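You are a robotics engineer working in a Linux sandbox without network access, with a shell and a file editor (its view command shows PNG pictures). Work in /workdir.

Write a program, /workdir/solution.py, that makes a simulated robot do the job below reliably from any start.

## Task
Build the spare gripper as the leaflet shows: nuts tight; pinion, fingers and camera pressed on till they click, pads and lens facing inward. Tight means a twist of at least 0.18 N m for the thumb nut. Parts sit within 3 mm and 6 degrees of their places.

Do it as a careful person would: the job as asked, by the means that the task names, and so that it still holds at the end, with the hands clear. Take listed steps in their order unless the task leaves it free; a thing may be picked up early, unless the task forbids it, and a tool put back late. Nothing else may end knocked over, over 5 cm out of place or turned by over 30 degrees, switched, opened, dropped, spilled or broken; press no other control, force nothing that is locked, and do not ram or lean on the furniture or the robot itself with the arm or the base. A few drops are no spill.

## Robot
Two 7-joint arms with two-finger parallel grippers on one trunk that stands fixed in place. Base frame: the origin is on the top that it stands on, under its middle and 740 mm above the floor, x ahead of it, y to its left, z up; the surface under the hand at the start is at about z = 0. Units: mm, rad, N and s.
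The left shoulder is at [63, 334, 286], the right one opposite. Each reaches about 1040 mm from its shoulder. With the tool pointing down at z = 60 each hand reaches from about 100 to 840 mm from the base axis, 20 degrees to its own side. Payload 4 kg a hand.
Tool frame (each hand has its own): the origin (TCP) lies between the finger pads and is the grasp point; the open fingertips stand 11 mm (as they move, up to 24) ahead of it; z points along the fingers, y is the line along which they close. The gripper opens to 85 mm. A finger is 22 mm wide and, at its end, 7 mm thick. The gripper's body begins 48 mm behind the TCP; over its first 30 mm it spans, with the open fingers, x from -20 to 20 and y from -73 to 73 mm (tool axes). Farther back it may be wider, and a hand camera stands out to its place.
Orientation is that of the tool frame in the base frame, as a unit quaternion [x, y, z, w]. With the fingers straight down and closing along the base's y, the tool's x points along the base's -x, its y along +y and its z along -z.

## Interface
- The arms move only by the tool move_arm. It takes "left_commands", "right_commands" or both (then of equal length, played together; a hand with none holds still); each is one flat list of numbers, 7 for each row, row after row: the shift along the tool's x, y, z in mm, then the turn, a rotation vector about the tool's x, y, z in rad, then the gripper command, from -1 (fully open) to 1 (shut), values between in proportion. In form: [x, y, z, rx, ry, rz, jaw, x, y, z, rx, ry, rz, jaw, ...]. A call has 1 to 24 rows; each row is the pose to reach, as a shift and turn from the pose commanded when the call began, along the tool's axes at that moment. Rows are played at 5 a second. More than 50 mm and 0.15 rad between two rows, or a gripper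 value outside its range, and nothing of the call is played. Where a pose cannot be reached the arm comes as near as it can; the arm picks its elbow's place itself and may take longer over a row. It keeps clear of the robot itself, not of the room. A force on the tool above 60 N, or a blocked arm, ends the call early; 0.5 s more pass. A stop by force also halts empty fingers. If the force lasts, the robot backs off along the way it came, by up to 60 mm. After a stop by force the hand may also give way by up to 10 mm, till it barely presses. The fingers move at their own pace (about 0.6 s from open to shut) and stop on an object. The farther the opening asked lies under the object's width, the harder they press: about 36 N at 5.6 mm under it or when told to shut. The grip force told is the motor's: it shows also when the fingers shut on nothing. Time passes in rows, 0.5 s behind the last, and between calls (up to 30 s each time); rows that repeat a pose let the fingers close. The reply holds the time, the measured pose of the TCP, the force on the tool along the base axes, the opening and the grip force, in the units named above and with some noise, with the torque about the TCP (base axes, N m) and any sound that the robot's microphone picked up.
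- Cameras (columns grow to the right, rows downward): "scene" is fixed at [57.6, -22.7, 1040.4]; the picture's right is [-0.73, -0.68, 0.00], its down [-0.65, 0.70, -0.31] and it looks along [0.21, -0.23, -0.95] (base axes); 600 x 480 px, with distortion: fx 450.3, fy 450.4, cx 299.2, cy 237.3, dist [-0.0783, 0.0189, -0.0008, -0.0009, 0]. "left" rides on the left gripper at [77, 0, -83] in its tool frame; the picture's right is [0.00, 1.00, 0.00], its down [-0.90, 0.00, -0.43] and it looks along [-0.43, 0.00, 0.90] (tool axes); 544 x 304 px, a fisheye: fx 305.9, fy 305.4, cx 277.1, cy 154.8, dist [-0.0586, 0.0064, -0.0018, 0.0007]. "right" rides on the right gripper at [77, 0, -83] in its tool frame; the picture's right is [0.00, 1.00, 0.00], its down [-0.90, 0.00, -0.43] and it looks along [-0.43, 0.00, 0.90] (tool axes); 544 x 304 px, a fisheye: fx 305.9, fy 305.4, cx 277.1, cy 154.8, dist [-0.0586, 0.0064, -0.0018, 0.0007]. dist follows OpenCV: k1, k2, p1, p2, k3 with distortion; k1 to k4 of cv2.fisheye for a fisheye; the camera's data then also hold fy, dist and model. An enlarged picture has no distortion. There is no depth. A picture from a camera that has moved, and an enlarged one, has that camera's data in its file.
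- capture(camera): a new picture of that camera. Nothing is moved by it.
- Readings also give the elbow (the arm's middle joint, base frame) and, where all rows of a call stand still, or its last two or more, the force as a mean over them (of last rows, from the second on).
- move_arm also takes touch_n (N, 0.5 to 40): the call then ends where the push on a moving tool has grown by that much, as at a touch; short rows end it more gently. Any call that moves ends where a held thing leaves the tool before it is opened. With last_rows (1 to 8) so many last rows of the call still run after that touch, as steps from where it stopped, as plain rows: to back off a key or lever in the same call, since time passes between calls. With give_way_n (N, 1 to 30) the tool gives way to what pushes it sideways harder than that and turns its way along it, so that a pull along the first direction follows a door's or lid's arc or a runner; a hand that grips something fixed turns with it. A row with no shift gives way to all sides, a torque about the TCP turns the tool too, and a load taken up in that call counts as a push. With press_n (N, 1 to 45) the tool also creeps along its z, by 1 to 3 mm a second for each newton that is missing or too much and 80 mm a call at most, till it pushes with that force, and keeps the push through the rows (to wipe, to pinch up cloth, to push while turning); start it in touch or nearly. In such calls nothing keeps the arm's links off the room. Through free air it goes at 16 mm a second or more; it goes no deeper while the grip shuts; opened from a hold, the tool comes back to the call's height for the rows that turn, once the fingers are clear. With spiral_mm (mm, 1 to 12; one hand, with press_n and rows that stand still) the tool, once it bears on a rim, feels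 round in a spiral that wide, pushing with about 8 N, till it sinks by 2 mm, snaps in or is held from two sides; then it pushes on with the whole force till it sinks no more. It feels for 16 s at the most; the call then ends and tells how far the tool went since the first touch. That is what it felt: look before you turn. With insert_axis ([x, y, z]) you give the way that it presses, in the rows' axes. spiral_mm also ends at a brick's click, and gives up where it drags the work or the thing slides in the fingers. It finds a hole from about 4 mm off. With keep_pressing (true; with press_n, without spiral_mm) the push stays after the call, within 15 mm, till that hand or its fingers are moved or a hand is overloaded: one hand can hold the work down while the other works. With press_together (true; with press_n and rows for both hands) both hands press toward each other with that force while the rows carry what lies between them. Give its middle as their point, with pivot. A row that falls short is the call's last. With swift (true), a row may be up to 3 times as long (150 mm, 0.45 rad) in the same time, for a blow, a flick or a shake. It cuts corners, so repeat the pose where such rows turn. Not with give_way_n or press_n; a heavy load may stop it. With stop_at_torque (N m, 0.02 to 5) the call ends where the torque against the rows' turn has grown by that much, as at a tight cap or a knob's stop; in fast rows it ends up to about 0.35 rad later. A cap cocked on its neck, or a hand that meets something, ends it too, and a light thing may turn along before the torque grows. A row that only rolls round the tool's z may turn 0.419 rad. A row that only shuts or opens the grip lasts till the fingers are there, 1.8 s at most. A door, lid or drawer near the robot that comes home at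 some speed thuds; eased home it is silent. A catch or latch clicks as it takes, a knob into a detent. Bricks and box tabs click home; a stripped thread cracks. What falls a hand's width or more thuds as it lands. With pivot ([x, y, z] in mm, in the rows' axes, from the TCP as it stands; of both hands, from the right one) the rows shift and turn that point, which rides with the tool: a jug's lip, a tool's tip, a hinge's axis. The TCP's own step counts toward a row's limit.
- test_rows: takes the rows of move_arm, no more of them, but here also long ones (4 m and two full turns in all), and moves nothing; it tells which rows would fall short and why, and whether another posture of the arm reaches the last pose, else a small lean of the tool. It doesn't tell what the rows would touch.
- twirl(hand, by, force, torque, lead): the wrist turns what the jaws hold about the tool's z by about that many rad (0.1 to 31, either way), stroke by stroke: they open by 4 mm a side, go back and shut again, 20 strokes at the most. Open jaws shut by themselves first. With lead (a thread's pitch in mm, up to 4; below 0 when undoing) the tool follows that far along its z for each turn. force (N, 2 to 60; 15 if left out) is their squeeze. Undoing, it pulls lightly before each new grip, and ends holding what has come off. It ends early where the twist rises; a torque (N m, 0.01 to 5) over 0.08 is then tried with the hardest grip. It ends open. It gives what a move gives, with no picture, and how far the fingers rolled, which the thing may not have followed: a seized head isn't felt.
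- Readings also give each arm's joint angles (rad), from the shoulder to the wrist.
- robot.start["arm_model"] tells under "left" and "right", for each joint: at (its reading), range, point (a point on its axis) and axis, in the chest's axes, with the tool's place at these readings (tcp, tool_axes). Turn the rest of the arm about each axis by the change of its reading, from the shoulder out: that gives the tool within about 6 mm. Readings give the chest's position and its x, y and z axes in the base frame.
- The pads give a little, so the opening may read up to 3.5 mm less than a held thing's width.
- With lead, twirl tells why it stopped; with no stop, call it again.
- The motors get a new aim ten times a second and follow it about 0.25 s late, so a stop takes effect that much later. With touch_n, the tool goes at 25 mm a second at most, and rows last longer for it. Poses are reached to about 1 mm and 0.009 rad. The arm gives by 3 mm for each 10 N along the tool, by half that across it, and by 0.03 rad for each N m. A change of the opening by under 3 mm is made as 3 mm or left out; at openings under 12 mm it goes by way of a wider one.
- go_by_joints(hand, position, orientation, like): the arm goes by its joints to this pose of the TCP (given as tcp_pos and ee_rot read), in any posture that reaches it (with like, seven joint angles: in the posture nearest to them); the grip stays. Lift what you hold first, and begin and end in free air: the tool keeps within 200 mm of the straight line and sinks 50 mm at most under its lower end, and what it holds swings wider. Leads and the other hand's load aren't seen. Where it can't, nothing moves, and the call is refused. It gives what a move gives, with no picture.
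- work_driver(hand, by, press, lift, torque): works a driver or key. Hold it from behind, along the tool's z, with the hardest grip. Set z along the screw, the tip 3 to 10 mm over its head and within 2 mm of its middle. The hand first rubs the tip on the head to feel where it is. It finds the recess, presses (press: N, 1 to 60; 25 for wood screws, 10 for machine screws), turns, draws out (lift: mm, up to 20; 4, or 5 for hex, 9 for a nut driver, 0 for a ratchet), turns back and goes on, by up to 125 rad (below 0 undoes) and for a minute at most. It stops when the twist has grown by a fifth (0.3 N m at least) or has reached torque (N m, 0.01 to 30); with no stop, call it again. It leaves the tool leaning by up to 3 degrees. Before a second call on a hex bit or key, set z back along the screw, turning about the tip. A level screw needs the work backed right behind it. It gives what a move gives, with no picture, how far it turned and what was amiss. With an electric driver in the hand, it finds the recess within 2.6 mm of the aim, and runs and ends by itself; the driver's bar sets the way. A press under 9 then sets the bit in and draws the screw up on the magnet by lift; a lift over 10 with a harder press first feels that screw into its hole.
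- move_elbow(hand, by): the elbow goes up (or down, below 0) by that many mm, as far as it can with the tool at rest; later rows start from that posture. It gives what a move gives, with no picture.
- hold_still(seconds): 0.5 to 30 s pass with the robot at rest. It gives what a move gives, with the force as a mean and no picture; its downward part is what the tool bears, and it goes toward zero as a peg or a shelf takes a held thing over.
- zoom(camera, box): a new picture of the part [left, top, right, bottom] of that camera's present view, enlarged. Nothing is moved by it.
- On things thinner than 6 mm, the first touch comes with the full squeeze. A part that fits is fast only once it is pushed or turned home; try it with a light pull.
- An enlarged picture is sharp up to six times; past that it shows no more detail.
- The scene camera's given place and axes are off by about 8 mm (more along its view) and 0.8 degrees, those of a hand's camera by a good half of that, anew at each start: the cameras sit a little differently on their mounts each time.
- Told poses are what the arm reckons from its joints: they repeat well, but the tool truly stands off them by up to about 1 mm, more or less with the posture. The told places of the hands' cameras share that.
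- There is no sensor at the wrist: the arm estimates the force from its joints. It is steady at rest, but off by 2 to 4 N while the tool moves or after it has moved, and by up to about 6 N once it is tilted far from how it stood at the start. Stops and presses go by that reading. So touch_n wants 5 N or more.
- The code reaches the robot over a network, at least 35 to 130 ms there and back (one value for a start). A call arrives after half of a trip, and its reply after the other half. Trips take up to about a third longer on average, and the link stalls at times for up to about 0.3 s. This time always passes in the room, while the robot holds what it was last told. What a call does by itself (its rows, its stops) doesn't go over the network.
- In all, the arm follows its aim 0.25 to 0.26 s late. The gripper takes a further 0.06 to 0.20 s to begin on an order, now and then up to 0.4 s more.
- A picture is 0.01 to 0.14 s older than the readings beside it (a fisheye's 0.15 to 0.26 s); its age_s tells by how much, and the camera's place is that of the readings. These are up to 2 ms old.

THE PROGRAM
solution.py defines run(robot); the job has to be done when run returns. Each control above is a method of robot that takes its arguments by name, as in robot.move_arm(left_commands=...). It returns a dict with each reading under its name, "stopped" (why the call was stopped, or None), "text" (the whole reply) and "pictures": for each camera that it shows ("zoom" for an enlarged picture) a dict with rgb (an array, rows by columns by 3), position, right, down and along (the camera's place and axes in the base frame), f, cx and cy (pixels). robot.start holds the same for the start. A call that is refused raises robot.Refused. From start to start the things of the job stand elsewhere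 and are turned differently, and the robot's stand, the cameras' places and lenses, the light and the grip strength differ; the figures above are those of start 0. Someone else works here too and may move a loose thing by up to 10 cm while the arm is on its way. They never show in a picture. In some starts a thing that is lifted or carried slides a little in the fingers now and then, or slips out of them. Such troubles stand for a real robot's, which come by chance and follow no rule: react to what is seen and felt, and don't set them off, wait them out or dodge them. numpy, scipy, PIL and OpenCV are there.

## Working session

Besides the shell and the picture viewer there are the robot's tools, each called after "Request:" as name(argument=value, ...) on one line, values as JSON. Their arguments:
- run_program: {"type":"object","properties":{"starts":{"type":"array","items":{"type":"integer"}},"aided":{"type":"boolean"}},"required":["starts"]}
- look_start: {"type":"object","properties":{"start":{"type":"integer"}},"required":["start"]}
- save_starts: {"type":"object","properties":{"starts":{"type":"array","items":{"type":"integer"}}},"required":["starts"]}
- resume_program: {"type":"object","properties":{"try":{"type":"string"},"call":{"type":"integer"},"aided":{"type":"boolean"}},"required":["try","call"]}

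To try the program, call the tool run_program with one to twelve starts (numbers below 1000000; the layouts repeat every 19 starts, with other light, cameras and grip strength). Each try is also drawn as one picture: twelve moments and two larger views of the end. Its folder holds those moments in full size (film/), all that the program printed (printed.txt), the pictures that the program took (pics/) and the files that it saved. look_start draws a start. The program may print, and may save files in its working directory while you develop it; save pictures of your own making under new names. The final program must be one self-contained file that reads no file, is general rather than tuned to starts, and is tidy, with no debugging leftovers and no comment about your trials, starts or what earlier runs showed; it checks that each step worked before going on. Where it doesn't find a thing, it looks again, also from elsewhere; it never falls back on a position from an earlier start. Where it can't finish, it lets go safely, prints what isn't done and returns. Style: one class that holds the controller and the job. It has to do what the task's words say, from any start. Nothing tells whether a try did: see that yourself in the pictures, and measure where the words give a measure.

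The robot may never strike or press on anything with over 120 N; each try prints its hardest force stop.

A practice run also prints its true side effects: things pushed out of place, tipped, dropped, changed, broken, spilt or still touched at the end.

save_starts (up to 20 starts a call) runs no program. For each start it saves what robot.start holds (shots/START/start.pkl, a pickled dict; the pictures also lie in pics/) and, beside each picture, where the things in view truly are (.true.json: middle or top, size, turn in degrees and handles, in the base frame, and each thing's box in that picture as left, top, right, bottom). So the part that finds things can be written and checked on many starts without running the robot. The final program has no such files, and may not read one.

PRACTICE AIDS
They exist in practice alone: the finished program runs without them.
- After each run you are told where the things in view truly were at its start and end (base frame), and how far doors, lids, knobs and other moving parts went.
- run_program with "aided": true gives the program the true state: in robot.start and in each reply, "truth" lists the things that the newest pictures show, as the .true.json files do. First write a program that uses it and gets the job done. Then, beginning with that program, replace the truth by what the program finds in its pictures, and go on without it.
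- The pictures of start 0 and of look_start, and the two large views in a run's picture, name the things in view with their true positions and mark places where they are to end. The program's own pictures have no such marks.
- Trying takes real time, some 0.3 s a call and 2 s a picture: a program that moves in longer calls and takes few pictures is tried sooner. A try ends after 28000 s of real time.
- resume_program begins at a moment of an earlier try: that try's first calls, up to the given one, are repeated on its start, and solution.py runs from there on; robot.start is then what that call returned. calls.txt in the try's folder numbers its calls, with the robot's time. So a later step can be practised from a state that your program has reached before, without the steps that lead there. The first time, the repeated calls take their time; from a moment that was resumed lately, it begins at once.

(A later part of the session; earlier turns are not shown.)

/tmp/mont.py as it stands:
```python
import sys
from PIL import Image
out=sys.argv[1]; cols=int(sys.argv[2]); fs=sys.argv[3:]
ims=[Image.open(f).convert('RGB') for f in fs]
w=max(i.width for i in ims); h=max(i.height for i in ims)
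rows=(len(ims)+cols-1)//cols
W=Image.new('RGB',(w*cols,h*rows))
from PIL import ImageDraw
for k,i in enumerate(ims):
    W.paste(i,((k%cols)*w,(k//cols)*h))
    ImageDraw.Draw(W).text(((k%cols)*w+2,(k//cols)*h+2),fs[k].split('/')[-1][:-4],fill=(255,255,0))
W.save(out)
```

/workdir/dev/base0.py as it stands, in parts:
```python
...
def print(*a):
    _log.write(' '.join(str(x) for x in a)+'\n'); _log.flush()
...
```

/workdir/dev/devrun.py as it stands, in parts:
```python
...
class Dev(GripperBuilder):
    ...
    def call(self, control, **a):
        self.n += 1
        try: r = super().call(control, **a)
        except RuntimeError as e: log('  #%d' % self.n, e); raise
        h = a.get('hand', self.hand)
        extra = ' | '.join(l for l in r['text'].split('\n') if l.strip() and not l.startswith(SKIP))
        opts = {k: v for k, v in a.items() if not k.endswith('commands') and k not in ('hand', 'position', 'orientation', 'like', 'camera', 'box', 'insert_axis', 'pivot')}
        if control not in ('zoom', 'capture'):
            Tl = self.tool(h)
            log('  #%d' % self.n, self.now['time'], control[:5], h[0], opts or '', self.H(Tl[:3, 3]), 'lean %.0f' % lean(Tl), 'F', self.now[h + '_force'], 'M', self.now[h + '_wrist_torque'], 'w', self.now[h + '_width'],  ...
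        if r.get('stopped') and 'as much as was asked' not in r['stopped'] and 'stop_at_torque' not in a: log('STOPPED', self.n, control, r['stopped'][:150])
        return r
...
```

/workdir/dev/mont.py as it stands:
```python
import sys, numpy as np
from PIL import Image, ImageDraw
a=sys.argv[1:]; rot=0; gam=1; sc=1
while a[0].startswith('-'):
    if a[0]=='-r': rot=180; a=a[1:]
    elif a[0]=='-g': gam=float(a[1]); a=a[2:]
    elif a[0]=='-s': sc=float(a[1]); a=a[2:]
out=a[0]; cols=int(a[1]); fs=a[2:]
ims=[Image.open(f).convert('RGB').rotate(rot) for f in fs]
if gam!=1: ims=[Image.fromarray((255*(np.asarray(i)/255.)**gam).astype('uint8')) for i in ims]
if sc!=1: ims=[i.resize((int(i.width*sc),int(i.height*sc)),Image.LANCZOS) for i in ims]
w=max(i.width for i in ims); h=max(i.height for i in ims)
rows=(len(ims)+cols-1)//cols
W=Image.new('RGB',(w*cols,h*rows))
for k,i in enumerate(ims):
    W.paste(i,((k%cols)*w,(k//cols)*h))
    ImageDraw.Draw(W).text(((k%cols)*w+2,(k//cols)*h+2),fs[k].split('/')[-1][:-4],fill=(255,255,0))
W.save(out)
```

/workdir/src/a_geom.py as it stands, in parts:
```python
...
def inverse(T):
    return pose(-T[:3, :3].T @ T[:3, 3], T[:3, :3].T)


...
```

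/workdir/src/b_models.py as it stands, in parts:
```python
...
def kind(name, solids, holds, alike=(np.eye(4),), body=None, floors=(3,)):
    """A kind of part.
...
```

```bash
cd /workdir && awk '/#1160 /{f=1} f' runs/020_start2/log.txt | grep -v 'hold_\|test_\|go_by' | sed 's/ M \[[^]]*\]//' | cut -c1-200 | head -30; R=runs/020_start2; python dev/mont.py -r -s 0.8 /tmp/a.png 3 $R/f125_load_bracket.jpg $R/f126_0_housing.jpg $R/f207_0_check.jpg $R/f207_1_check.jpg runs/020_start1/f187_0_check.jpg runs/020_start1/f187_1_check.jpg
```

```text
load 202 share 0.74 [-0.07  0.    0.12] [ 0.02  0.04 -0.  ]
fit 203 housing share 0.89 len 631 change [ 0.14 -0.6   0.13  0.01  0.    0.18]
  #1164 2117.10 move_ l  [ -5.31  69.56 111.07] lean 0 F [-1.6, 1.0, 0.1] w 8.00 g 38.70  
  #1165 2118.20 move_ l {'touch_n': 6} [ -3.6   69.89 109.23] lean 0 F [-1.4, 1.6, -0.2] w 8.00 g 38.80  stopped in row 3 (left hand): TOUCH
left [ 0.6   0.32 23.58]
  #1166 2120.40 move_ l {'press_n': 8} [ -3.96  69.52 109.12] lean 0 F [-0.9, 2.3, 7.8] w 8.00 g 38.80  
left [ 0.23 -0.05 23.48]
  #1167 2127.10 move_ l {'press_n': 8, 'spiral_mm': 2.5} [-1.55 66.02 87.89] lean 1 F [-2.6, 2.0, 1.8] w 8.00 g 38.80  the left tool went since the first touch: [-0.7, -3.8, -20.8] | stopped in row 8 
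STOPPED 1167 move_arm stopped in row 8 (left hand): it sank and bears again, or is held from two sides; the commanded pose is now the measured one
left [ 2.64 -3.54  2.24]
  #1168 2128.30 move_ l  [ -4.57  69.84 114.97] lean 0 F [-1.6, 3.6, 0.7] w 8.00 g 39.00  
  #1169 2129.50 move_ l  [ -2.34  67.99 188.02] lean 0 F [-1.1, 2.7, 0.1] w 8.00 g 39.30  
load 204 share 0.78 [-0.02  0.    0.02] [ 0.   -0.04  0.02]
fit 205 housing share 0.78 len 750 change [-0.02 -0.36 -0.02  0.    0.    0.07]
  #1173 2132.30 move_ l  [ -9.1   80.45 119.29] lean 1 F [-0.3, 3.0, 0.9] w 8.00 g 38.70  
  #1174 2133.70 move_ l {'touch_n': 6} [ -9.27  80.63 112.24] lean 1 F [-3.5, 2.5, 2.7] w 8.00 g 38.80  stopped in row 4 (left hand): TOUCH
left [ 0.31 -0.17 22.07]
  #1175 2135.80 move_ l {'press_n': 8} [ -9.01  80.2  112.13] lean 1 F [-3.0, 3.1, 6.2] w 8.00 g 38.80  
left [ 0.57 -0.6  21.96]
  #1176 2142.20 move_ l {'press_n': 8, 'spiral_mm': 2.5} [-10.28  85.68  87.29] lean 1 F [0.2, 2.5, 1.7] w 8.00 g 38.80  the left tool went since the first touch: [2.7, 3.8, -23.8] | stopped in row 8 
STOPPED 1176 move_arm stopped in row 8 (left hand): it sank and bears again, or is held from two sides; the commanded pose is now the measured one
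left [-0.7   4.88 -2.88]
  #1177 2143.30 move_ l  [-10.12  85.67  87.29] lean 1 F [0.5, 2.3, 1.1] w 16.00 g 0.00  
  #1178 2144.90 move_ l  [ -4.52  72.45 193.18] lean 0 F [-0.8, 3.8, -1.2] w 16.00 g 0.00  
  #1179 2146.30 move_ l  [ -4.36  72.44 192.97] lean 0 F [-0.9, 3.8, -1.1] w 84.80 g 0.10  
fit 206 housing share 0.74 len 2444 change [-0.14 -0.47  0.97 -0.01  0.03 -0.1 ]
CHECK 207 bracket None tilt 0.8 share 0.75 clicked False TRUE [-0.8  0.7 -0.2] tilt 0
TROUBLE bracket: the bracket does not sit in its place
SAVED trouble1185 call 1185
===== clearing the hands 2154.50
```

View /tmp/a.png

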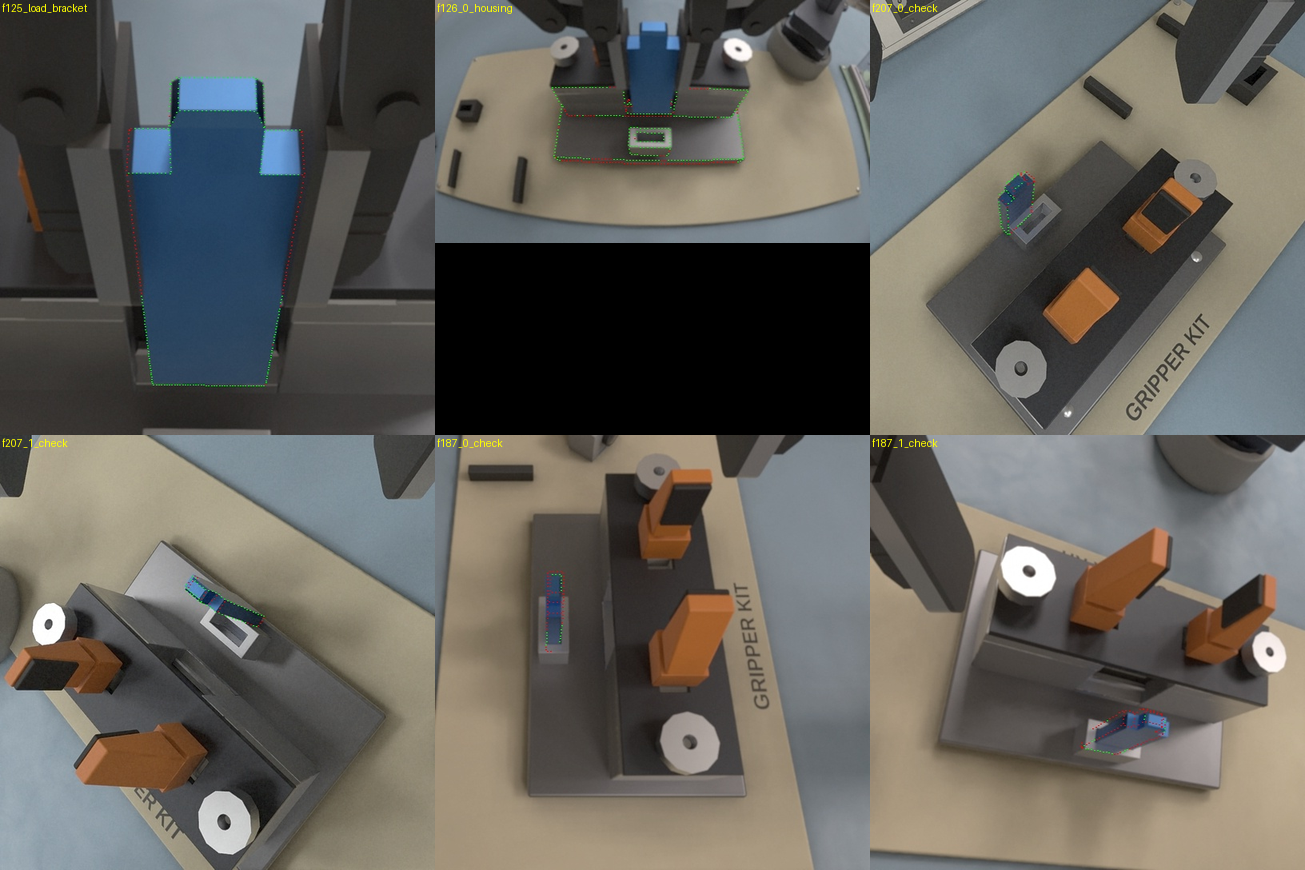

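```bash
cd /workdir && cat > /tmp/t.py <<'E'
exec(open('/workdir/dev/tools.py').read())
for f in ('second_finger','trouble801','trouble966','trouble1185'):
    d=pickle.load(open('runs/020_start2/'+f+'.pkl','rb')); R=d['housing'].T[:3,:3]; print(f,np.abs(R.T@R-np.eye(3)).max())
d=pickle.load(open('runs/020_start1/trouble1081.pkl','rb')); print([(inverse(d['site'])@p.T)[:3,3] for p in d['parts'] if p.kind.name=='bracket'])
E
python /tmp/t.py; grep -h 'CHECK' runs/020_start*/log.txt | cut -c1-150; awk '/#1064 /{f=1} f' runs/020_start1/log.txt | grep -v 'hold_\|test_\|go_by' | sed 's/ M \[[^]]*\]//' | cut -c1-200 | head -14
```

```text
second_finger 3.436591056171778e-08
trouble801 2.749273266822172e-07
trouble966 0.00014077448496085943
trouble1185 0.8318201514460486
[array([ 1.02, 60.19, 22.22])]
CHECK 28 motor [0.09 0.68 0.25] tilt 0.8 share 0.86 clicked False TRUE [-0.2  0.3 -0.1] tilt 0
CHECK 37 pinion [0.7  1.05 2.01] tilt 0.5 share 0.79 clicked False TRUE [ 0.2 -0.1 -0.6] tilt 0
CHECK 39 pinion [0.41 0.74 0.79] tilt 0.5 share 0.84 clicked True TRUE [ 0.3 -0.3 -0.5] tilt 0
CHECK 47 first rack [0.3  0.83 1.19] tilt 0.1 share 0.80 clicked False TRUE [-0.2 -0.3 -0.7] tilt 0
CHECK 55 second rack [-0.09  0.09  0.28] tilt 0.0 share 0.86 clicked False TRUE [ 0.1  0.4 -1.1] tilt 0
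CHECK 63 cover [-0.09  0.74  0.14] tilt 0.1 share 0.91 clicked False TRUE [ 0.2 -0.4  0.4] tilt 0
CHECK 72 first nut [-0.13 -0.22  2.15] tilt 0.2 share 0.96 clicked False TRUE [ 0.7  0.3 -0.7] tilt 0
CHECK 75 first nut [-0.1  -0.06  1.18] tilt 0.4 share 0.94 clicked False TRUE [ 0.7  0.4 -1.1] tilt 0
CHECK 84 second nut [0.01 0.49 1.13] tilt 0.5 share 0.97 clicked False TRUE [-0.1 -0.2 -0.3] tilt 0
CHECK 87 second nut [0.07 0.36 0.5 ] tilt 0.4 share 0.98 clicked False TRUE [-0.1 -0.1 -0.7] tilt 0
CHECK 106 first finger [-0.34 -0.32 -0.15] tilt 0.2 share 0.51 clicked True TRUE [ 0.3  2.4 -0.7] tilt 0
CHECK 125 second finger [-0.83 -0.69  0.71] tilt 0.2 share 0.87 clicked True TRUE [-0.1  0.  -1. ] tilt 0
CHECK 26 motor [-0.28  0.56  0.7 ] tilt 1.6 share 0.87 clicked False TRUE [ 0.2 -0.2 -0.7] tilt 0
CHECK 35 pinion [ 0.05 -0.16  0.24] tilt 1.3 share 0.73 clicked True TRUE [ 0.7 -0.1 -0.5] tilt 0
CHECK 43 first rack [0.   0.24 1.52] tilt 0.0 share 0.75 clicked False TRUE [ 0.7  0.  -1.5] tilt 0
CHECK 51 second rack [-1.36 -0.29  1.74] tilt 0.1 share 0.78 clicked False TRUE [-0.2  0.4 -0.8] tilt 0
CHECK 59 cover [0.01 0.81 0.51] tilt 0.1 share 0.91 clicked False TRUE [ 0.5  0.1 -0. ] tilt 0
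CHECK 68 first nut [-0.1  -0.    1.23] tilt 0.2 share 0.97 clicked False TRUE [ 0.3 -0.2 -0.9] tilt 0
CHECK 71 first nut [-0.09  0.17  1.02] tilt 0.1 share 0.96 clicked False TRUE [ 0.5  0.  -1.3] tilt 0
CHECK 80 second nut [-0.12  0.19  2.49] tilt 0.5 share 0.91 clicked False TRUE [ 0.3  0.4 -0.9] tilt 0
CHECK 83 second nut [-0.13  0.06  2.08] tilt 0.6 share 0.87 clicked False TRUE [ 0.3  0.3 -1.3] tilt 0
CHECK 86 second nut [-0.11  0.1   2.2 ] tilt 0.5 share 0.88 clicked False TRUE [ 0.2  0.3 -1.6] tilt 0
CHECK 88 second nut [-0.13  0.18  1.81] tilt 0.5 share 0.89 clicked False TRUE [ 0.3  0.4 -1.3] tilt 0
CHECK 91 second nut [-0.16  0.08  2.23] tilt 0.5 share 0.88 clicked False TRUE [ 0.3  0.3 -1.6] tilt 0
CHECK 93 second nut [-0.1   0.17  1.84] tilt 0.5 share 0.89 clicked False TRUE [ 0.2  0.4 -1.3] tilt 0
CHECK 96 second nut [-0.11  0.09  1.87] tilt 0.5 share 0.88 clicked False TRUE [ 0.3  0.3 -1.2] tilt 0
CHECK 110 first finger [-0.67  0.16  0.71] tilt 0.2 share 0.87 clicked True TRUE [ 0.1 -0.7 -1.9] tilt 0
CHECK 124 second finger [-1.31 -0.97 -0.27] tilt 0.0 share 0.89 clicked True TRUE [-0.1 -0.3 -0.7] tilt 0
CHECK 187 bracket None tilt 1.1 share 0.43 clicked False TRUE [ 0.7  1.8 -0.1] tilt 0
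CHECK 189 bracket None tilt 1.1 share 0.49 clicked False TRUE [ 0.7  1.8 -0.1] tilt 0
CHECK 27 motor [-0.3   0.85  1.07] tilt 0.4 share 0.91 clicked False TRUE [ 0.1 -0.8 -0.7] tilt 0
CHECK 36 pinion [ 0.98  0.68 -0.1 ] tilt 0.5 share 0.83 clicked True TRUE [-0.3 -0.9 -0.3] tilt 0
CHECK 44 first rack [-0.56  0.07  1.16] tilt 0.2 share 0.76 clicked False TRUE [ 0.7 -0.7 -0.7] tilt 0
CHECK 52 second rack [0.45 0.15 1.72] tilt 0.4 share 0.76 clicked False TRUE [ 0.2 -0.3 -1.6] tilt 0
CHECK 60 cover [0.01 0.32 0.16] tilt 0.1 share 0.92 clicked False TRUE [-0.4 -0.3  1.1] tilt 0
CHECK 69 first nut [ 0.28 -0.15  2.41] tilt 0.3 share 0.93 clicked False TRUE [ 0.1 -0.6 -0.9] tilt 0
CHECK 72 first nut [-0.09  0.03  1.03] tilt 0.3 share 0.96 clicked False TRUE [-0.1 -0.6 -0.6] tilt 0
CHECK 81 second nut [0.05 0.05 0.88] tilt 0.5 share 0.90 clicked False TRUE [ 0.6 -0.1 -0.3] tilt 0
CHECK 84 second nut [ 0.15 -0.03  1.56] tilt 0.6 share 0.90 clicked False TRUE [ 0.5 -0.1 -0.8] tilt 0
CHECK 87 second nut [-0.16  0.2   1.24] tilt 0.2 share 0.84 clicked False TRUE [ 0.9 -0.2 -0.5] tilt 0
CHECK 111 first finger [-1.86 -0.12 -0.23] tilt 0.1 share 0.78 clicked True TRUE [ 0.2 -0.9 -1. ] tilt 0
CHECK 120 second finger [-0.68 -0.7  -0.66] tilt 0.4 share 0.78 clicked True TRUE [-0.2 -0.3 -0.8] tilt 0
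CHECK 207 bracket None tilt 0.8 share 0.75 clicked False TRUE [-0.8  0.7 -0.2] tilt 0
CHECK 34 motor [-0.21  0.66  1.01] tilt 1.3 share 0.83 clicked False TRUE [ 0.1 -0.6 -0.8] tilt 0
CHECK 43 pinion [-0.32  0.83  0.05] tilt 0.7 share 0.75 clicked True TRUE [ 0.  -0.7 -0.4] tilt 0
CHECK 51 first rack [-0.63  0.16  1.88] tilt 0.1 share 0.75 clicked False TRUE [-0.3  0.1 -1.4] tilt 0
CHECK 59 second rack [-0.72 -0.49  1.44] tilt 0.2 share 0.78 clicked False TRUE [ 0.3 -0.9 -0.8] tilt 0
CHECK 67 cover [ 0.84  0.78 -0.36] tilt 0.2 share 0.86 clicked False TRUE [ 0.4 -0.9  1.5] tilt 0
CHECK 76 first nut [-0.18  0.08  1.64] tilt 0.8 share 0.89 clicked False TRUE [ 0.3  0.1 -1.3] tilt 0
CHECK 79 first nut [-0.22 -0.03  1.16] tilt 0.5 share 0.92 clicked False TRUE [-0.1 -0.4 -0.7] tilt 0
CHECK 95 second nut [-0.07  0.16  2.42] tilt 0.2 share 0.94 clicked False TRUE [ 0.4  0.1 -0.6] tilt 0
CHECK 98 second nut [-0.17  0.01  2.1 ] tilt 0.2 share 0.92 clicked False TRUE [ 0.8 -0.1 -0.9] tilt 0
CHECK 100 second nut [ 0.02 -0.02  1.03] tilt 0.4 share 0.90 clicked False TRUE [ 0.4 -0.2 -0.8] tilt 0
CHECK 103 second nut [-0.19  0.07  2.15] tilt 0.2 share 0.92 clicked False TRUE [ 0.5 -0.2 -1.1] tilt 0
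CHECK 106 second nut [0.04 0.26 1.89] tilt 0.3 share 0.93 clicked False TRUE [ 0.6 -0.1 -1.5] tilt 0
CHECK 137 first finger [-1.58 -0.16 -0.5 ] tilt 0.2 share 0.83 clicked True TRUE [-0.2 -0.7 -0.8] tilt 0
CHECK 150 second finger [-0.55  0.06  0.99] tilt 0.3 share 0.85 clicked True TRUE [-0.  -0.2 -0.9] tilt 0
  #1064 1904.20 move_ r  [  0.38  64.56 112.54] lean 0 F [-0.5, -1.7, -0.8] w 8.10 g 28.40  
  #1065 1905.40 move_ r  [  0.94  63.51 185.05] lean 0 F [0.6, -1.5, 0.2] w 8.10 g 28.60  
load 184 share 0.82 [ 0.1  -0.   -0.19] [ 0.02 -0.09 -0.  ]
fit 185 housing share 0.83 len 671 change [-0.46 -0.56  0.13  0.01  0.   -0.11]
  #1069 1908.50 move_ r  [  0.36  68.42 114.37] lean 0 F [0.0, -1.6, 0.3] w 8.10 g 29.10  
  #1070 1909.80 move_ r {'touch_n': 6} [ -0.32  68.64 109.66] lean 0 F [-0.2, -0.8, 1.0] w 8.10 g 29.00  stopped in row 3 (right hand): TOUCH
left [-0.54 -0.29 23.34]
  #1071 1912.00 move_ r {'press_n': 8} [ -0.21  69.07 109.55] lean 0 F [-1.2, -0.5, 7.7] w 8.10 g 29.20  
left [-0.43  0.14 23.24]
  #1072 1919.20 move_ r {'press_n': 8, 'spiral_mm': 2.5} [ 2.4  63.93 88.32] lean 1 F [-0.2, -1.7, 1.2] w 8.10 g 28.70  the right tool went since the first touch: [-4.7, -2.1, -20.9] | stopped in row 
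STOPPED 1072 move_arm stopped in row 8 (right hand): it sank and bears again, or is held from two sides; the commanded pose is now the measured one
left [ 2.18 -5.    2.  ]
  #1073 1920.40 move_ r  [ 2.28 63.93 88.22] lean 1 F [-0.2, -1.3, 0.5] w 15.90 g 0.00  
  #1074 1922.00 move_ r  [  0.61  66.6  186.89] lean 0 F [0.0, -0.2, 1.2] w 15.90 g 0.00  
```

```bash
cd /workdir && awk '/===== first nut/{f=1} /===== second nut/{f=0} f' runs/020_start1/log.txt | grep -v 'hold_\|test_\|go_by' | awk '/^strokes/{f=1} f' | sed 's/ F \[[^]]*\]//; s/stop_at_torque/sat/; s/ move_ / /; s/lean //' | cut -c1-190 | awk 'NR<14 || NR>48'
```

```text
strokes left 0.02 85 cpu 5.89
  #261 393.60 l  [ 73.92   0.14 158.32] 0 M [0.24, -0.16, -0.04] w 33.10 g 0.00  
fit 66 housing share 0.87 len 864 change [-0.01  0.68  0.17  0.    0.    0.18]
  #263 394.80 l  [ 74.51   0.19 128.04] 0 M [-0.17, 0.05, 0.03] w 33.10 g 0.10  
  #264 396.40 l {'touch_n': 10} [ 74.6   -0.11 103.84] 0 M [0.21, -0.25, 0.11] w 33.10 g 0.10  
  #267 398.40 l  [ 74.3   -0.41 105.04] 0 M [-0.01, -0.3, -0.05] w 33.10 g 0.20  
  #268 399.40 l  [ 73.7   -1.2  104.74] 0 M [0.02, -0.24, -0.09] w 25.50 g 28.70  
  #269 401.80 l {'sat': 0.35} [ 73.8   -0.6  103.94] 0 M [0.07, -0.22, -0.04] w 25.50 g 27.90  
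  #270 402.70 l {'sat': 0.35} [ 73.7   -0.7  103.84] 0 M [0.12, -0.31, 0.02] w 25.50 g 29.20  
  #271 403.50 l {'sat': 0.35} [ 73.7   -0.7  103.84] 0 M [0.02, 0.01, -0.05] w 25.50 g 28.70  
  #272 404.50 l  [ 73.5    0.5  103.94] 0 M [0.06, -0.07, -0.01] w 32.50 g 0.00  
  #273 407.30 l  [ 74.4   -0.11 104.04] 0 M [0.28, -0.12, 0.01] w 32.50 g 0.00  
  #274 408.30 l  [ 73.6   -0.9  104.94] 0 M [0.26, -0.09, -0.18] w 25.20 g 28.80  
  #310 467.60 l  [ 73.5   -0.8  103.14] 0 M [0.03, 0.09, 0.0] w 25.50 g 28.50  
  #311 470.00 l {'sat': 0.35} [ 73.9   -0.6  102.44] 0 M [0.09, -0.37, 0.03] w 25.20 g 28.80  
  #312 470.80 l {'sat': 0.35} [ 73.8   -0.7  102.44] 0 M [0.29, -0.03, 0.06] w 25.20 g 28.90  
  #313 471.60 l {'sat': 0.35} [ 73.8   -0.7  102.44] 0 M [0.28, -0.2, 0.03] w 25.20 g 28.80  
  #314 473.40 l  [ 73.7   -0.5  102.44] 0 M [0.24, -0.21, -0.08] w 31.90 g 0.10  
  #315 476.30 l  [ 74.6   -0.21 103.04] 0 M [0.2, -0.4, 0.06] w 31.90 g 0.10  
  #316 477.50 l  [ 73.8   -1.1  102.64] 0 M [0.05, -0.54, 0.1] w 25.50 g 28.50  
  #317 479.90 l {'sat': 0.35} [ 73.6   -0.8  102.04] 0 M [0.33, -0.4, 0.06] w 25.50 g 28.90  
  #318 480.70 l {'sat': 0.35} [ 73.6   -0.8  102.04] 0 M [-0.01, -0.17, 0.01] w 25.50 g 28.70  
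  #319 481.50 l {'sat': 0.35} [ 73.6   -0.8  101.94] 0 M [-0.08, -0.37, 0.08] w 25.50 g 28.60  
  #320 483.50 l  [ 73.6   -0.6  101.94] 0 M [-0.09, -0.31, 0.01] w 31.60 g 0.10  
  #321 486.40 l  [ 74.2    0.29 102.64] 0 M [0.04, -0.2, -0.03] w 31.60 g 0.10  
  #322 487.40 l  [ 73.6   -0.8  103.04] 0 M [0.18, -0.18, 0.03] w 25.50 g 28.60  
  #323 489.80 l {'sat': 0.35} [ 74.4   -1.01 101.84] 0 M [0.19, -0.28, -0.06] w 25.20 g 29.10  
  #324 490.60 l {'sat': 0.35} [ 74.3   -1.11 101.74] 0 M [0.11, -0.2, 0.06] w 25.20 g 28.60  
  #325 491.40 l {'sat': 0.35} [ 74.3   -1.21 101.74] 0 M [0.16, -0.16, 0.05] w 25.20 g 29.10  
  #326 493.20 l  [ 74.3   -1.11 101.74] 0 M [0.17, -0.05, -0.02] w 31.90 g 0.10  
  #327 496.00 l  [ 75.    -0.61 102.84] 0 M [-0.19, -0.05, 0.15] w 31.90 g 0.00  
  #328 497.20 l  [ 73.6   -1.1  103.14] 0 M [-0.19, 0.13, -0.05] w 25.50 g 29.40  
  #329 499.60 l {'sat': 0.35} [ 74.3   -0.81 102.44] 0 M [-0.04, -0.52, 0.0] w 25.20 g 28.10  
  #330 500.40 l {'sat': 0.35} [ 74.4   -0.91 102.44] 0 M [0.25, -0.03, 0.01] w 25.20 g 28.60  
  #331 501.20 l {'sat': 0.35} [ 74.3   -1.01 102.44] 0 M [0.3, -0.22, 0.05] w 25.20 g 28.80  
  #332 503.10 l  [ 74.4   -0.91 102.44] 0 M [0.09, -0.28, -0.16] w 31.90 g 0.00  
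  #333 505.90 l  [ 74.6   -0.41 102.94] 0 M [-0.04, -0.18, -0.01] w 31.90 g 0.00  
  #334 506.90 l  [ 73.4   -0.9  102.54] 0 M [-0.01, -0.2, -0.01] w 26.10 g 28.90  
  #335 509.30 l {'sat': 0.35} [ 73.9   -0.6  101.94] 0 M [0.11, -0.23, 0.01] w 26.10 g 29.00  
  #336 510.20 l {'sat': 0.35} [ 73.9   -0.6  101.84] 0 M [0.08, -0.18, 0.07] w 26.10 g 28.30  
  #337 511.00 l {'sat': 0.35} [ 73.9   -0.7  101.84] 0 M [0.23, -0.31, 0.12] w 26.10 g 29.50  
  #338 512.40 l  [ 74.    -0.7  101.84] 0 M [0.03, -0.27, 0.04] w 31.60 g 0.10  
  #339 515.20 l  [ 74.3   -0.71 102.54] 0 M [-0.06, -0.29, -0.04] w 31.60 g 0.00  
  #340 516.40 l  [ 73.8   -0.9  102.34] 0 M [-0.02, -0.2, 0.0] w 25.50 g 29.00  
  #341 519.30 l {'sat': 0.35} [ 74.8   -0.71 101.84] 0 M [0.14, -0.28, 0.19] w 25.20 g 29.00  
  #342 520.10 l {'sat': 0.35} [ 74.9   -0.91 101.84] 0 M [0.21, -0.03, 0.5] w 25.50 g 28.70  
  #343 520.90 l {'sat': 0.35} [ 74.6   -1.01 101.74] 0 M [0.07, -0.14, 0.18] w 26.10 g 29.00  
  #344 521.90 l  [ 74.5    0.29 101.44] 0 M [0.12, -0.09, -0.04] w 31.60 g 0.00  
  #345 524.80 l  [ 74.5    0.29 102.14] 0 M [0.02, -0.25, 0.05] w 31.60 g 0.00  
  #346 525.80 l  [ 73.6   -1.   101.84] 0 M [0.05, -0.35, 0.12] w 25.50 g 28.60  
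  #347 move_arm was refused: row 1 steps farther than a row can; nothing moved
TROUBLE first nut: move_arm was refused: row 1 steps farther than a row can; nothing moved
SAVED trouble347 call 347
  #349 528.40 l  [ 73.7   -1.   101.84] 0 M [0.18, -0.36, 0.04] w 32.50 g 0.00  
  #350 529.60 l  [ 74.11  -0.01 127.04] 0 M [-0.04, -0.47, -0.19] w 32.50 g 0.10  
  #351 530.80 l  [ 73.71   0.29 152.44] 0 M [0.09, -0.26, -0.24] w 32.50 g 0.10  
  #352 532.00 l  [ 73.71   0.39 152.04] 0 M [0.08, -0.26, -0.24] w 85.30 g 0.10  
fit 67 housing share 0.75 len 1892 change [-0.63  0.12  0.25  0.06  0.   -0.01]
CHECK 68 first nut [-0.1  -0.    1.23] tilt 0.2 share 0.97 clicked False TRUE [ 0.3 -0.2 -0.9] tilt 0
strokes left 0.05 85 cpu 6.03
  #361 569.10 l  [ 73.95  -0.14 158.36] 0 M [0.15, -0.06, -0.12] w 32.50 g 0.00  
fit 69 housing share 0.83 len 1242 change [ 0.16 -0.03  0.4  -0.02 -0.    0.02]
  #363 570.30 l  [ 73.85  -0.23 128.5 ] 0 M [-0.06, -0.12, 0.06] w 32.50 g 0.00  
  #364 571.90 l {'touch_n': 10} [ 74.24  -0.21 103.8 ] 0 M [-0.08, -0.12, -0.01] w 32.50 g 0.00  
  #367 573.90 l  [ 74.44  -0.71 104.8 ] 0 M [0.09, -0.09, -0.07] w 32.50 g 0.00  
  #368 575.10 l  [ 74.14  -0.31 104.5 ] 0 M [-0.07, 0.16, -0.07] w 25.50 g 29.00  
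  #369 576.20 l {'sat': 0.35} [ 73.34  -0.31 103.  ] 0 M [0.27, -0.36, 0.06] w 25.50 g 28.90  stopped in row 2 (left hand): the torque grew by the amount asked; the commanded pose is now the
  #370 577.20 l  [ 74.34  -0.01 104.  ] 0 M [0.22, -0.28, 0.09] w 32.50 g 0.10  
  #371 578.00 l  [ 74.44   0.29 106.2 ] 0 M [-0.1, -0.09, -0.11] w 32.50 g 0.10  
  #372 579.20 l  [ 74.34  -0.21 104.8 ] 0 M [-0.05, 0.23, -0.08] w 25.50 g 29.00  
  #373 580.20 l {'sat': 0.35} [ 73.44  -0.11 103.6 ] 0 M [0.18, -0.43, 0.06] w 25.20 g 28.40  stopped in row 2 (left hand): the torque grew by the amount asked; the commanded pose is now the
  #374 581.70 l  [ 74.54  -1.01 104.3 ] 0 M [0.09, -0.38, -0.05] w 32.50 g 0.00  
  #375 583.10 l  [ 75.44   0.49 105.  ] 0 M [0.0, -0.08, 0.06] w 32.50 g 0.00  
  #376 584.30 l  [ 74.36  -0.44 159.2 ] 0 M [0.08, -0.4, -0.19] w 32.50 g 0.10  
  #377 585.50 l  [ 74.36  -0.54 159.2 ] 0 M [0.06, -0.4, -0.2] w 85.30 g 0.10  
fit 70 housing share 0.85 len 2464 change [-0.34 -0.31  0.9  -0.01 -0.03 -0.03]
CHECK 71 first nut [-0.09  0.17  1.02] tilt 0.1 share 0.96 clicked False TRUE [ 0.5  0.  -1.3] tilt 0
SAVED first_nut call 383
```

```bash
cd /workdir && cat runs/020_start*/log.txt | grep -o '[^|]*commanded[^|]*' | sed 's/.*): //; s/.* g [0-9.]* //' | cut -c1-170 | sort | uniq -c | sort -rn | head; grep -h -A1 'found no way' runs/020_start*/log.txt | grep SWING | cut -c1-220; awk '/===== first finger/{f=1} /===== second finger/{f=0} f' runs/020_start2/log.txt | grep -v 'hold_\|test_\|go_by' | sed 's/ M \[[^]]*\]//; s/ move_ / /; s/lean //' | cut -c1-170 | tail -32
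```

```text
     36 it sank and bears again, or is held from two sides; the commanded pose is now the measured one
     25 the torque grew by the amount asked; the commanded pose is now the measured one
      3 the held thing left the tool; the commanded pose is now the measured one
SWING left [0.997, 0.508, 0.105, 1.745, 0.826, 0.26, 0.014] [0.91, 0.257, 0.24, 1.898, 1.362, -0.801, -0.268] [0.653, -0.386, 1.178, 1.557, 0.363, 1.728, -0.494]
SWING left [0.997, 0.508, 0.105, 1.745, 0.826, 0.26, 0.014] [1.064, 0.889, 0.027, 1.378, 1.484, -0.12, -0.826] [0.653, -0.386, 1.18, 1.557, 0.363, 1.728, -0.494]
SWING right [-0.424, 0.592, 0.262, 2.07, 1.934, -0.915, 0.19] [0.557, 0.519, 0.123, 1.887, 1.177, 0.195, -0.029] [0.124, -0.346, 0.559, 1.721, 0.182, 1.712, -0.351]
SWING left [0.635, 0.597, -0.023, 1.71, -1.112, 0.136, 0.119] [1.003, 0.645, 0.0, 2.15, -2.077, -0.91, 0.433] [1.686, -0.546, -1.105, 1.508, -0.508, 1.859, 0.784]
ident 103 [-200.   76.   33.] ['finger'] finger 0.79/158 finger 0.39/-62 TRUE [ 0.5  0.  -0.1] tilt 0 cpu 0.64
fit 104 finger share 0.79 len 547 change [ 0.4  -0.37  0.23  0.07 -0.03  0.58]
LOCATED finger [-200.38   78.78   40.81] tilt 0 TRUE [ 0.5  0.  -0.1] tilt 0
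plan 0.79 right leans 0.09 0.17 w 17.70 to [-34.59  -0.07  79.07] cpu 0.11
  #683 1160.70 r  [-200.54   75.95  119.19] 0 F [1.4, -0.1, 1.0] w 29.90 g 0.10  
fit 105 finger share 0.75 len 212 change [-0.28  0.25  0.04  0.18  0.15  0.02]
  #685 1161.70 r  [-199.88   76.04   98.39] 0 F [0.0, 0.0, 0.1] w 29.90 g 0.00  
  #686 1163.90 r {'touch_n': 10} [-200.14   76.06   63.49] 0 F [0.3, 0.0, 3.5] w 29.90 g 0.10  
  #687 1165.10 r  [-200.14   76.34   64.59] 0 F [0.1, 0.1, 2.9] w 18.00 g 38.80  
  #688 1166.30 r {'touch_n': 18} [-200.29   76.34   75.79] 0 F [1.3, -0.6, -0.4] w 18.00 g 39.30  
  #689 1167.60 r  [-199.83   75.81  119.19] 0 F [-0.6, -0.5, 0.8] w 18.00 g 39.20  
load 106 share 0.78 [-1.09 -0.07  1.84] [0.07 0.9  0.  ]
load 107 share 0.74 [-0.37  0.02  0.69] [-0.1   0.49  0.1 ]
fit 108 housing share 0.80 len 741 change [-0.55 -0.49  0.2   0.01  0.01 -0.05]
fit 109 rack share 0.73 len 89 change [ 0.76  0.28 -0.   -0.    0.   -0.09]
  #697 1176.70 r  [-31.97   0.37 158.47] 1 F [0.8, 0.3, 1.3] w 18.00 g 38.40  
  #698 1178.80 r {'touch_n': 6} [-32.89   0.59 138.17] 1 F [1.6, 0.4, 1.3] w 18.00 g 38.50  stopped in row 6 (right hand): TOUCH
left [-0.3   0.22  0.12]
  #699 1179.80 r  [-32.82   0.52 138.07] 1 F [1.5, 0.4, 0.2] w 26.90 g 0.10  
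  #700 1181.00 r  [-31.05   0.85 190.77] 0 F [1.3, -0.9, -0.7] w 26.90 g 0.10  
  #703 1184.00 r  [-29.14   0.48 227.67] 0 F [0.5, -0.2, -0.4] w 0.00 g 31.40  
  #704 1185.40 r  [-28.93  -0.27 176.57] 0 F [0.3, 1.7, 1.0] w 0.00 g 30.80  
  #705 1186.60 r {'touch_n': 6} [-29.07   0.86 171.77] 0 F [0.8, 0.6, 0.1] w 0.00 g 31.70  stopped in row 3 (right hand): TOUCH
left [-0.29  0.32  2.89]
  #706 1188.40 r {'press_n': 22} [-29.14   2.49 170.37] 1 F [1.5, -2.0, 21.3] w 0.00 g 31.50  heard: snap
left [-0.36  1.95  1.49]
  #707 1189.60 r  [-28.57  -0.93 218.87] 1 F [1.4, 1.0, -0.4] w 0.00 g 31.40  
  #708 1190.90 r  [-28.5   -0.71 218.77] 1 F [1.4, 0.7, 0.3] w 84.80 g 0.20  
  #709 1191.70 r  [-28.64  -0.71 218.77] 1 F [1.4, 0.9, 0.0] w 84.80 g 0.00  
fit 110 housing share 0.76 len 1800 change [ 0.19 -0.04  1.12 -0.06  0.02  0.13]
CHECK 111 first finger [-1.86 -0.12 -0.23] tilt 0.1 share 0.78 clicked True TRUE [ 0.2 -0.9 -1. ] tilt 0
SAVED first_finger call 715
```

```bash
cd /workdir && for s in 0 1 2 4; do echo == $s; awk '/===== bracket/{n++} n==1&&/TROUBLE/{exit} /^LOCATED/{printf "\n%s t%s", $2, $0~/tilt [0-9]+ TRUE/?gensub(/.*\] tilt ([0-9]+) TRUE.*/,"\\1",1):""} /^plan/{printf " %s %.0f>%.0f w%s", substr($3,1,1),$5,$6,$8} /^load/{ $1="";$3=""; printf " |%s", $0} /^left/{printf " L%s", $NF} /^TROUBLE/{printf " !!"}' runs/020_start$s/log.txt | sed 's/  */ /g; s/\[ /[/g; s/ \]/]/g' | cut -c1-250; done
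```

```text
== 0

motor t16 l 17>8 w30 | 24 0.73 [-0.24 0.03 0.24] [0.02 -0.08 -0.09] | 25 0.77 [0.05 0.03 -0.08] [-0. -0.06 -0.03] L]
pinion t20 l 20>1 w26 | 32 0.90 [-0.13 0.03 0.1] [-0.41 -0.28 0.46] | 33 0.91 [0.02 -0.02 0.03] [-0.14 -0.1 -0.03] L1.46] !! L0.99] L-0.41]
rack t5 l 5>0 w12 | 43 0.80 [-0.26 0. 0.31] [0.08 0.39 0.1] | 44 0.88 [0.11 -0.01 -0.12] [-0.02 -0.35 0.02] L0.44]
rack t0 r 8>8 w12 | 51 0.82 [0.37 -0. 0.8] [-0.24 0.12 0.02] | 52 0.77 [0.54 -0.07 -0.74] [0.07 -0.3 -0.02] L1.28]
cover t0 r 0>0 w56 | 59 0.88 [0.03 0.04 0.73] [0.01 0.08 0.04] | 60 0.88 [-0.06 0.02 0.06] [-0.03 -0.02 0.02] L0.56]
nut t0 l 0>0 w25.20 | 67 0.94 [0.22 0.04 -0.36] [-0.72 0.19 -0.06] | 68 0.94 [0.1 0.01 -0.11] [-0.15 0.08 -0.06] L0.11] !!
nut t0 r 0>0 w25.20 | 79 0.92 [-0. 0.02 -0.08] [0.39 0.17 -0.09] | 80 0.91 [0.11 -0.01 -0.14] [0.11 0.09 0.06] L0.02] !!
finger t86 r 11>5 w22 | 91 0.78 [0.59 0.08 -1.13] [-0.05 -0.02 -0.17] | 92 0.81 [0.1 -0.05 -0.12] [-0.13 0.17 -0.02] L0.81]
finger t93 l 3>3 w22 | 96 0.76 [-0.11 0.04 0.4] [0.17 -0.39 0.21] | 97 0.76 [-0.13 -0.02 -0.12] [-0.12 1.28 0.16] L0.71]
finger t92 l 40>53 w22 | 101 0.75 [-0.34 0.01 -0.05] [-0.33 -0.8 -0.14] | 102 0.73 [-0.11 0.03 -0.03] [-0.05 0.13 -0.05] L-0.65] L2.59] L0.99]
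finger t92 l 2>3 w22 | 110 0.77 [0.21 -0.1 -0.34] [-0.31 0.5 0.08] | 111 0.81 [-0.06 -0.1 0.17] [-0.21 0.17 0.06] L1.37]
finger t92 l 32>60 w22 | 115 0.77 [0.32 -0.02 -0.73] [-0.59 0.38 -0.1] !! !! | 116 0.73 [-0.02 -0.06 0.14] [-0.09 0.07 0.02] L0.34]
finger t0 l 0>0 w17.70 | 120 0.84 [-0.35 -0.02 0.5] [-0.06 0.92 0.07] | 121 0.82 [-0.28 -0.03 0.27] [0.1 0.51 0.03] L-0.06] L3.32] L2.02]
bracket t0 r 7>8 w24 | 129 0.79 [-0.01 -0.02 -0.38] [-0.1 -1.03 0.04] | 130 0.73 [0.01 0.02 -0.04] [-0. 0.04 0.] L3.43] L3.33] L3.62] | 132 0.79 [-0.01 -0.02 -0.02] [-0.08 0.04 0.02] L3.51] L3.51] L3.81] | 134 0.73 [0.02 0.05 -0.04] [0.1 -0.66 0.15] 
== 1

motor t0 r 0>0 w30 | 22 0.72 [0.21 -0.04 -0.28] [-0.03 -0.43 0.04] | 23 0.84 [-0.02 -0.02 -0.] [-0.04 0.17 0.03] L0.55]
pinion t1 r 1>2 w26 | 30 0.88 [0.21 -0.03 0.31] [-0.21 0.28 -0.12] | 31 0.87 [0.08 0.01 -0.1] [-0.03 -0.03 0.02] L] L0.78] L-0.52]
rack t5 r 5>0 w12 | 39 0.88 [-0.37 0.03 0.25] [0.16 0.48 -0.09] | 40 0.86 [0.09 -0.02 -0.11] [0. 0.1 0.14] L0.97]
rack t0 r 0>0 w12 | 47 0.87 [-0.65 0.03 0.7] [0.1 0.38 0.1] | 48 0.87 [-0.17 -0.05 0.29] [0.15 0.31 0.09] L0.54]
cover t2 l 2>0 w56 | 55 0.88 [0.12 0.12 -1.04] [-0.11 0.26 -0.1] | 56 0.90 [0.01 0.04 -0.03] [-0.08 -0.06 -0.02] L1.92]
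nut t0 l 0>0 w25.20 | 63 0.93 [0.35 0.05 -0.38] [0.43 0.13 -0.09] | 64 0.90 [-0.05 -0.01 0.05] [0.11 -0.04 0.06] L1.62] !!
nut t4 r 4>7 w25.20 | 75 0.92 [-0.15 -0.03 0.34] [-0.1 0.05 0.09] | 76 0.96 [-0.02 0.06 -0.04] [0.01 -0.23 0.03] L1.15] !! !! !! !!
finger t92 l 3>3 w22 | 100 0.84 [0.49 0.09 -0.98] [0.31 -0.47 -0.08] | 101 0.78 [-0.24 -0.05 0.16] [0.09 1.6 0.05] L2.34]
finger t93 l 48>45 w22 | 105 0.87 [0.72 -0.22 -0.73] [-1. 2.24 0.95] | 106 0.89 [-0.18 0.04 0.39] [0.03 0.25 0.03] L16.71] L16.51] L1.91] L1.62] L-0.29]
finger t92 l 32>60 w22 | 114 0.79 [0.22 -0. -0.3] [0.08 -0.15 -0.14] | 115 0.76 [0.05 0.01 -0.13] [0.04 0.08 -0.05] L1.33]
finger t0 l 0>0 w17.70 | 119 0.81 [-0.11 0.02 0.41] [-0.04 0.54 -0.02] | 120 0.84 [-0.06 0. 0.3] [0.01 0.05 -0.04] L] L2.65] L1.45]
bracket t0 l 0>0 w24 | 128 0.75 [0.37 -0. -0.54] [-0.01 -0.87 -0.03] | 129 0.74 [0.08 -0.02 -0.04] [-0.01 0.04 -0.02] L4.88] L4.78] L4.58] | 131 0.74 [0.02 0.01 -0.06] [0.08 -0.65 -0.02] L] L] L] | 133 0.75 [-0.02 -0. -0.07] [-0.13 1.34 0.19] L25.76]
== 2

motor t0 l 22>22 w44 | 18 0.80 [-0.52 0.02 0.52] [0.01 -1. -0.26] | 19 0.83 [-0.01 0.01 0.02] [0.01 -0.05 -0.02] L1.87]
motor t0 l 8>7 w30 | 23 0.83 [-0. 0.01 0.05] [0.07 -0.08 -0.15] | 24 0.74 [0.16 0. -0.21] [-0.03 -0.23 -0.1] L1.44]
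pinion t0 l 0>0 w26 | 31 0.89 [-0.21 -0. 0.13] [0.04 0.3 0.13] | 32 0.89 [0.05 0. -0.06] [-0.01 -0.05 0.01] L1.16] L1.27] L-0.03]
rack t0 r 0>0 w12 | 40 0.88 [-1.56 -0.08 0.5] [-0.07 0.57 0.08] | 41 0.80 [-0.02 -0.03 0.08] [0.04 0.36 -0.05] L0.51]
rack t0 r 0>0 w12 | 48 0.77 [-0.02 -0.06 0.44] [0.18 0.37 -0.13] | 49 0.77 [0.07 0.04 -0.03] [-0.11 0.18 0.04] L1.18]
cover t1 r 1>0 w56 | 56 0.92 [-0.17 0.07 -0.86] [-0.1 0.21 0.01] | 57 0.92 [0. 0.01 0.02] [-0.08 -0.07 -0.02] L1.32]
nut t0 l 0>0 w25.20 | 64 0.95 [-0.33 -0.02 -0.31] [-0.17 0.12 -0.02] | 65 0.94 [-0.06 -0.04 0.15] [-0.03 0.07 -0.03] L0.73] !!
nut t0 r 23>22 w25.20 | 76 0.80 [-0.16 0.02 -0.17] [0.36 -0.03 -0.09] | 77 0.81 [0.17 0.02 -0.19] [-0.07 0.07 -0.01] L1.53] !! !!
finger t92 r 55>38 w22 | 91 0.60 [-0.32 -0.02 1.76] [-0.59 1.21 0.53] !! | 92 0.72 [1.01 -0.17 -1.64] [-0.75 -1.64 0.6] L1.93]
finger t92 r 32>60 w22 | 96 0.75 [-0.37 -0.07 -0.14] [0.34 0.01 -0.19] | 97 0.73 [0.13 -0.02 -0.03] [0.2 0.07 -0.1] L0.73]
finger t93 r 55>38 w22 | 101 0.63 [-0.61 0.01 0.68] [-0.41 1.15 0.56] | 102 0.79 [1.01 -0.22 -1.48] [-0.58 -2.34 0.48] L1.87]
finger t0 r 0>0 w17.70 | 106 0.78 [-1.09 -0.07 1.84] [0.07 0.9 0.] | 107 0.74 [-0.37 0.02 0.69] [-0.1 0.49 0.1] L0.12] L2.89] L1.49]
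finger t0 r 0>0 w17.70 | 115 0.72 [-0.76 -0. 0.14] [-0.17 0.58 -0.01] | 116 0.75 [-0.39 -0.03 0.5] [0.13 0.69 -0.02] L-0.08] L3.14] L1.44]
bracket t0 r 0>0 w24 | 124 0.73 [-0.23 -0.01 -0.65] [0.12 -0.75 0.04] | 125 0.72 [0.72 0.01 -0.71] [-0.03 0.04 0.05] L4.85] L4.75] L5.05] | 127 0.72 [0.11 0. -0.22] [-0.02 -0.29 0.01] L26.23] L26.13] L5.23] | 129 0.74 [0.09 0.01 0.15] [-0.01 0.43 0.0
== 4

motor t91 l 46>45 w44 | 25 0.86 [-0.23 -0.02 -0.28] [-0.12 0.68 -0.08] !! | 26 0.89 [0.07 -0.02 0.07] [-0.01 0.39 -0.] L0.57]
motor t0 r 0>0 w30 | 30 0.72 [-0.12 -0.04 -0.5] [0.06 -0.53 0.34] | 31 0.82 [0.05 -0.01 5.92] [0.11 0.19 -0.08] L0.89]
pinion t0 r 0>1 w26 | 38 0.87 [-0.16 0. -0.01] [0.17 -0.02 -0.25] | 39 0.86 [0.04 0. -0.02] [-0.05 0.19 -0.05] L1.13] L1.34] L-0.16]
rack t17 r 17>0 w12 | 47 0.83 [-1.29 0.02 0.85] [0.28 0.39 -0.1] | 48 0.81 [0.12 0. -0.2] [0.01 0.06 0.07] L0.77]
rack t0 r 0>0 w12 | 55 0.91 [-0.33 0.01 1.9] [0.55 0.29 -0.29] | 56 0.90 [-0.51 -0.03 0.72] [0.28 0.64 0.04] L]
cover t0 l 0>0 w56 | 63 0.72 [0.24 -0.05 -0.35] [0.01 0.25 -0.29] | 64 0.95 [-1.25 -0. 5.75] [-0.07 -0.22 0.25] L0.41]
nut t3 r 12>15 w25.20 | 71 0.94 [0.02 -0.03 0.54] [-0.5 0.29 -0.25] | 72 0.93 [0.04 0.04 -0.12] [-0.09 -0.14 -0.1] L1.34] !!
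nut t0 r 0>0 w25.20 !!
nut t0 r 0>0 w25.20 | 90 0.80 [0.15 0.07 0.16] [0.53 -0.08 -0.18] | 91 0.87 [0.15 -0.05 -0.1] [0.16 0.32 0.12] L0.98] !! !! !!
finger t92 r 2>3 w22 | 110 0.75 [-0.07 0.08 -0.61] [0.18 0.1 -0.16] | 111 0.88 [-0.47 0.13 0.79] [0.4 -0.41 0.06] L0.62]
finger t92 r 2>3 w22 | 115 0.77 [-0.14 -0.1 0.16] [-0.13 -1.09 0.01] | 116 0.81 [-1.89 -0.03 1.81] [0.04 0.7 -0.15] L-1.59]
finger t92 r 55>38 w22 | 120 0.66 [-0.49 0.05 -0.01] [-0.45 11.78 0.54] | 121 0.75 [0.8 -0.18 -0.81] [-0.21 1.68 0.19] !! | 122 0.80 [0.45 -0.2 -1.53] [-0.19 -4.36 0.09] L1.87]
finger t92 r 55>38 w22 | 126 0.73 [0.34 -0.2 -1.13] [-0.71 9.02 0.59] | 127 0.80 [0.4 -0.06 -0.73] [-0.08 -1.68 0.07] !! | 128 0.79 [0.02 -0.03 -0.1] [0.06 0.02 -0.06] L2.45]
finger t0 r 0>0 w17.70 | 132 0.78 [-1.36 0.03 0.38] [-0.14 -0.2 0.13] | 133 0.79 [-0.68 0.1 0.85] [-0.01 0.88 -0.06] L-0.58] L] L]
finger t0 r 0>0 w17.70 | 141 0.74 [-0.03 0. 1.19] [0.15 -0.37 0.19] !!
finger t0 r 0>0 w17.70 | 145 0.75 [-0.44 -0.05 0.55] [0.1 0.25 -0.02] | 146 0.79 [-0.55 0.13 0.67] [-0.05 0.79 0.05] L0.27] L2.84] L1.04]
bracket t0 l 0>0 w24 | 154 0.81 [-0.49 -0.05 0.03] [-0.07 -0.69 0.09] | 155 0.73 [0.71 0.01 -0.73] [-0.04 -0.27 0.09] L5.05] L4.95] L4.75] | 157 0.72 [0.11 -0. -0.14] [0.12 -0.85 -0.04] L25.91] L15.41] L4.91] | 159 0.73 [-0.05 -0.01 0.05] [0.05 0.25 
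```

```bash
cd /workdir && R=runs/020_start2; python dev/mont.py -r /tmp/a.png 3 $R/f106_load_finger.jpg $R/f115_load_finger.jpg runs/020_start4/f132_load_finger.jpg $R/f109_0_rack.jpg $R/f111_0_check.jpg runs/020_start0/f106_0_check.jpg
```

```text
(no output)
```

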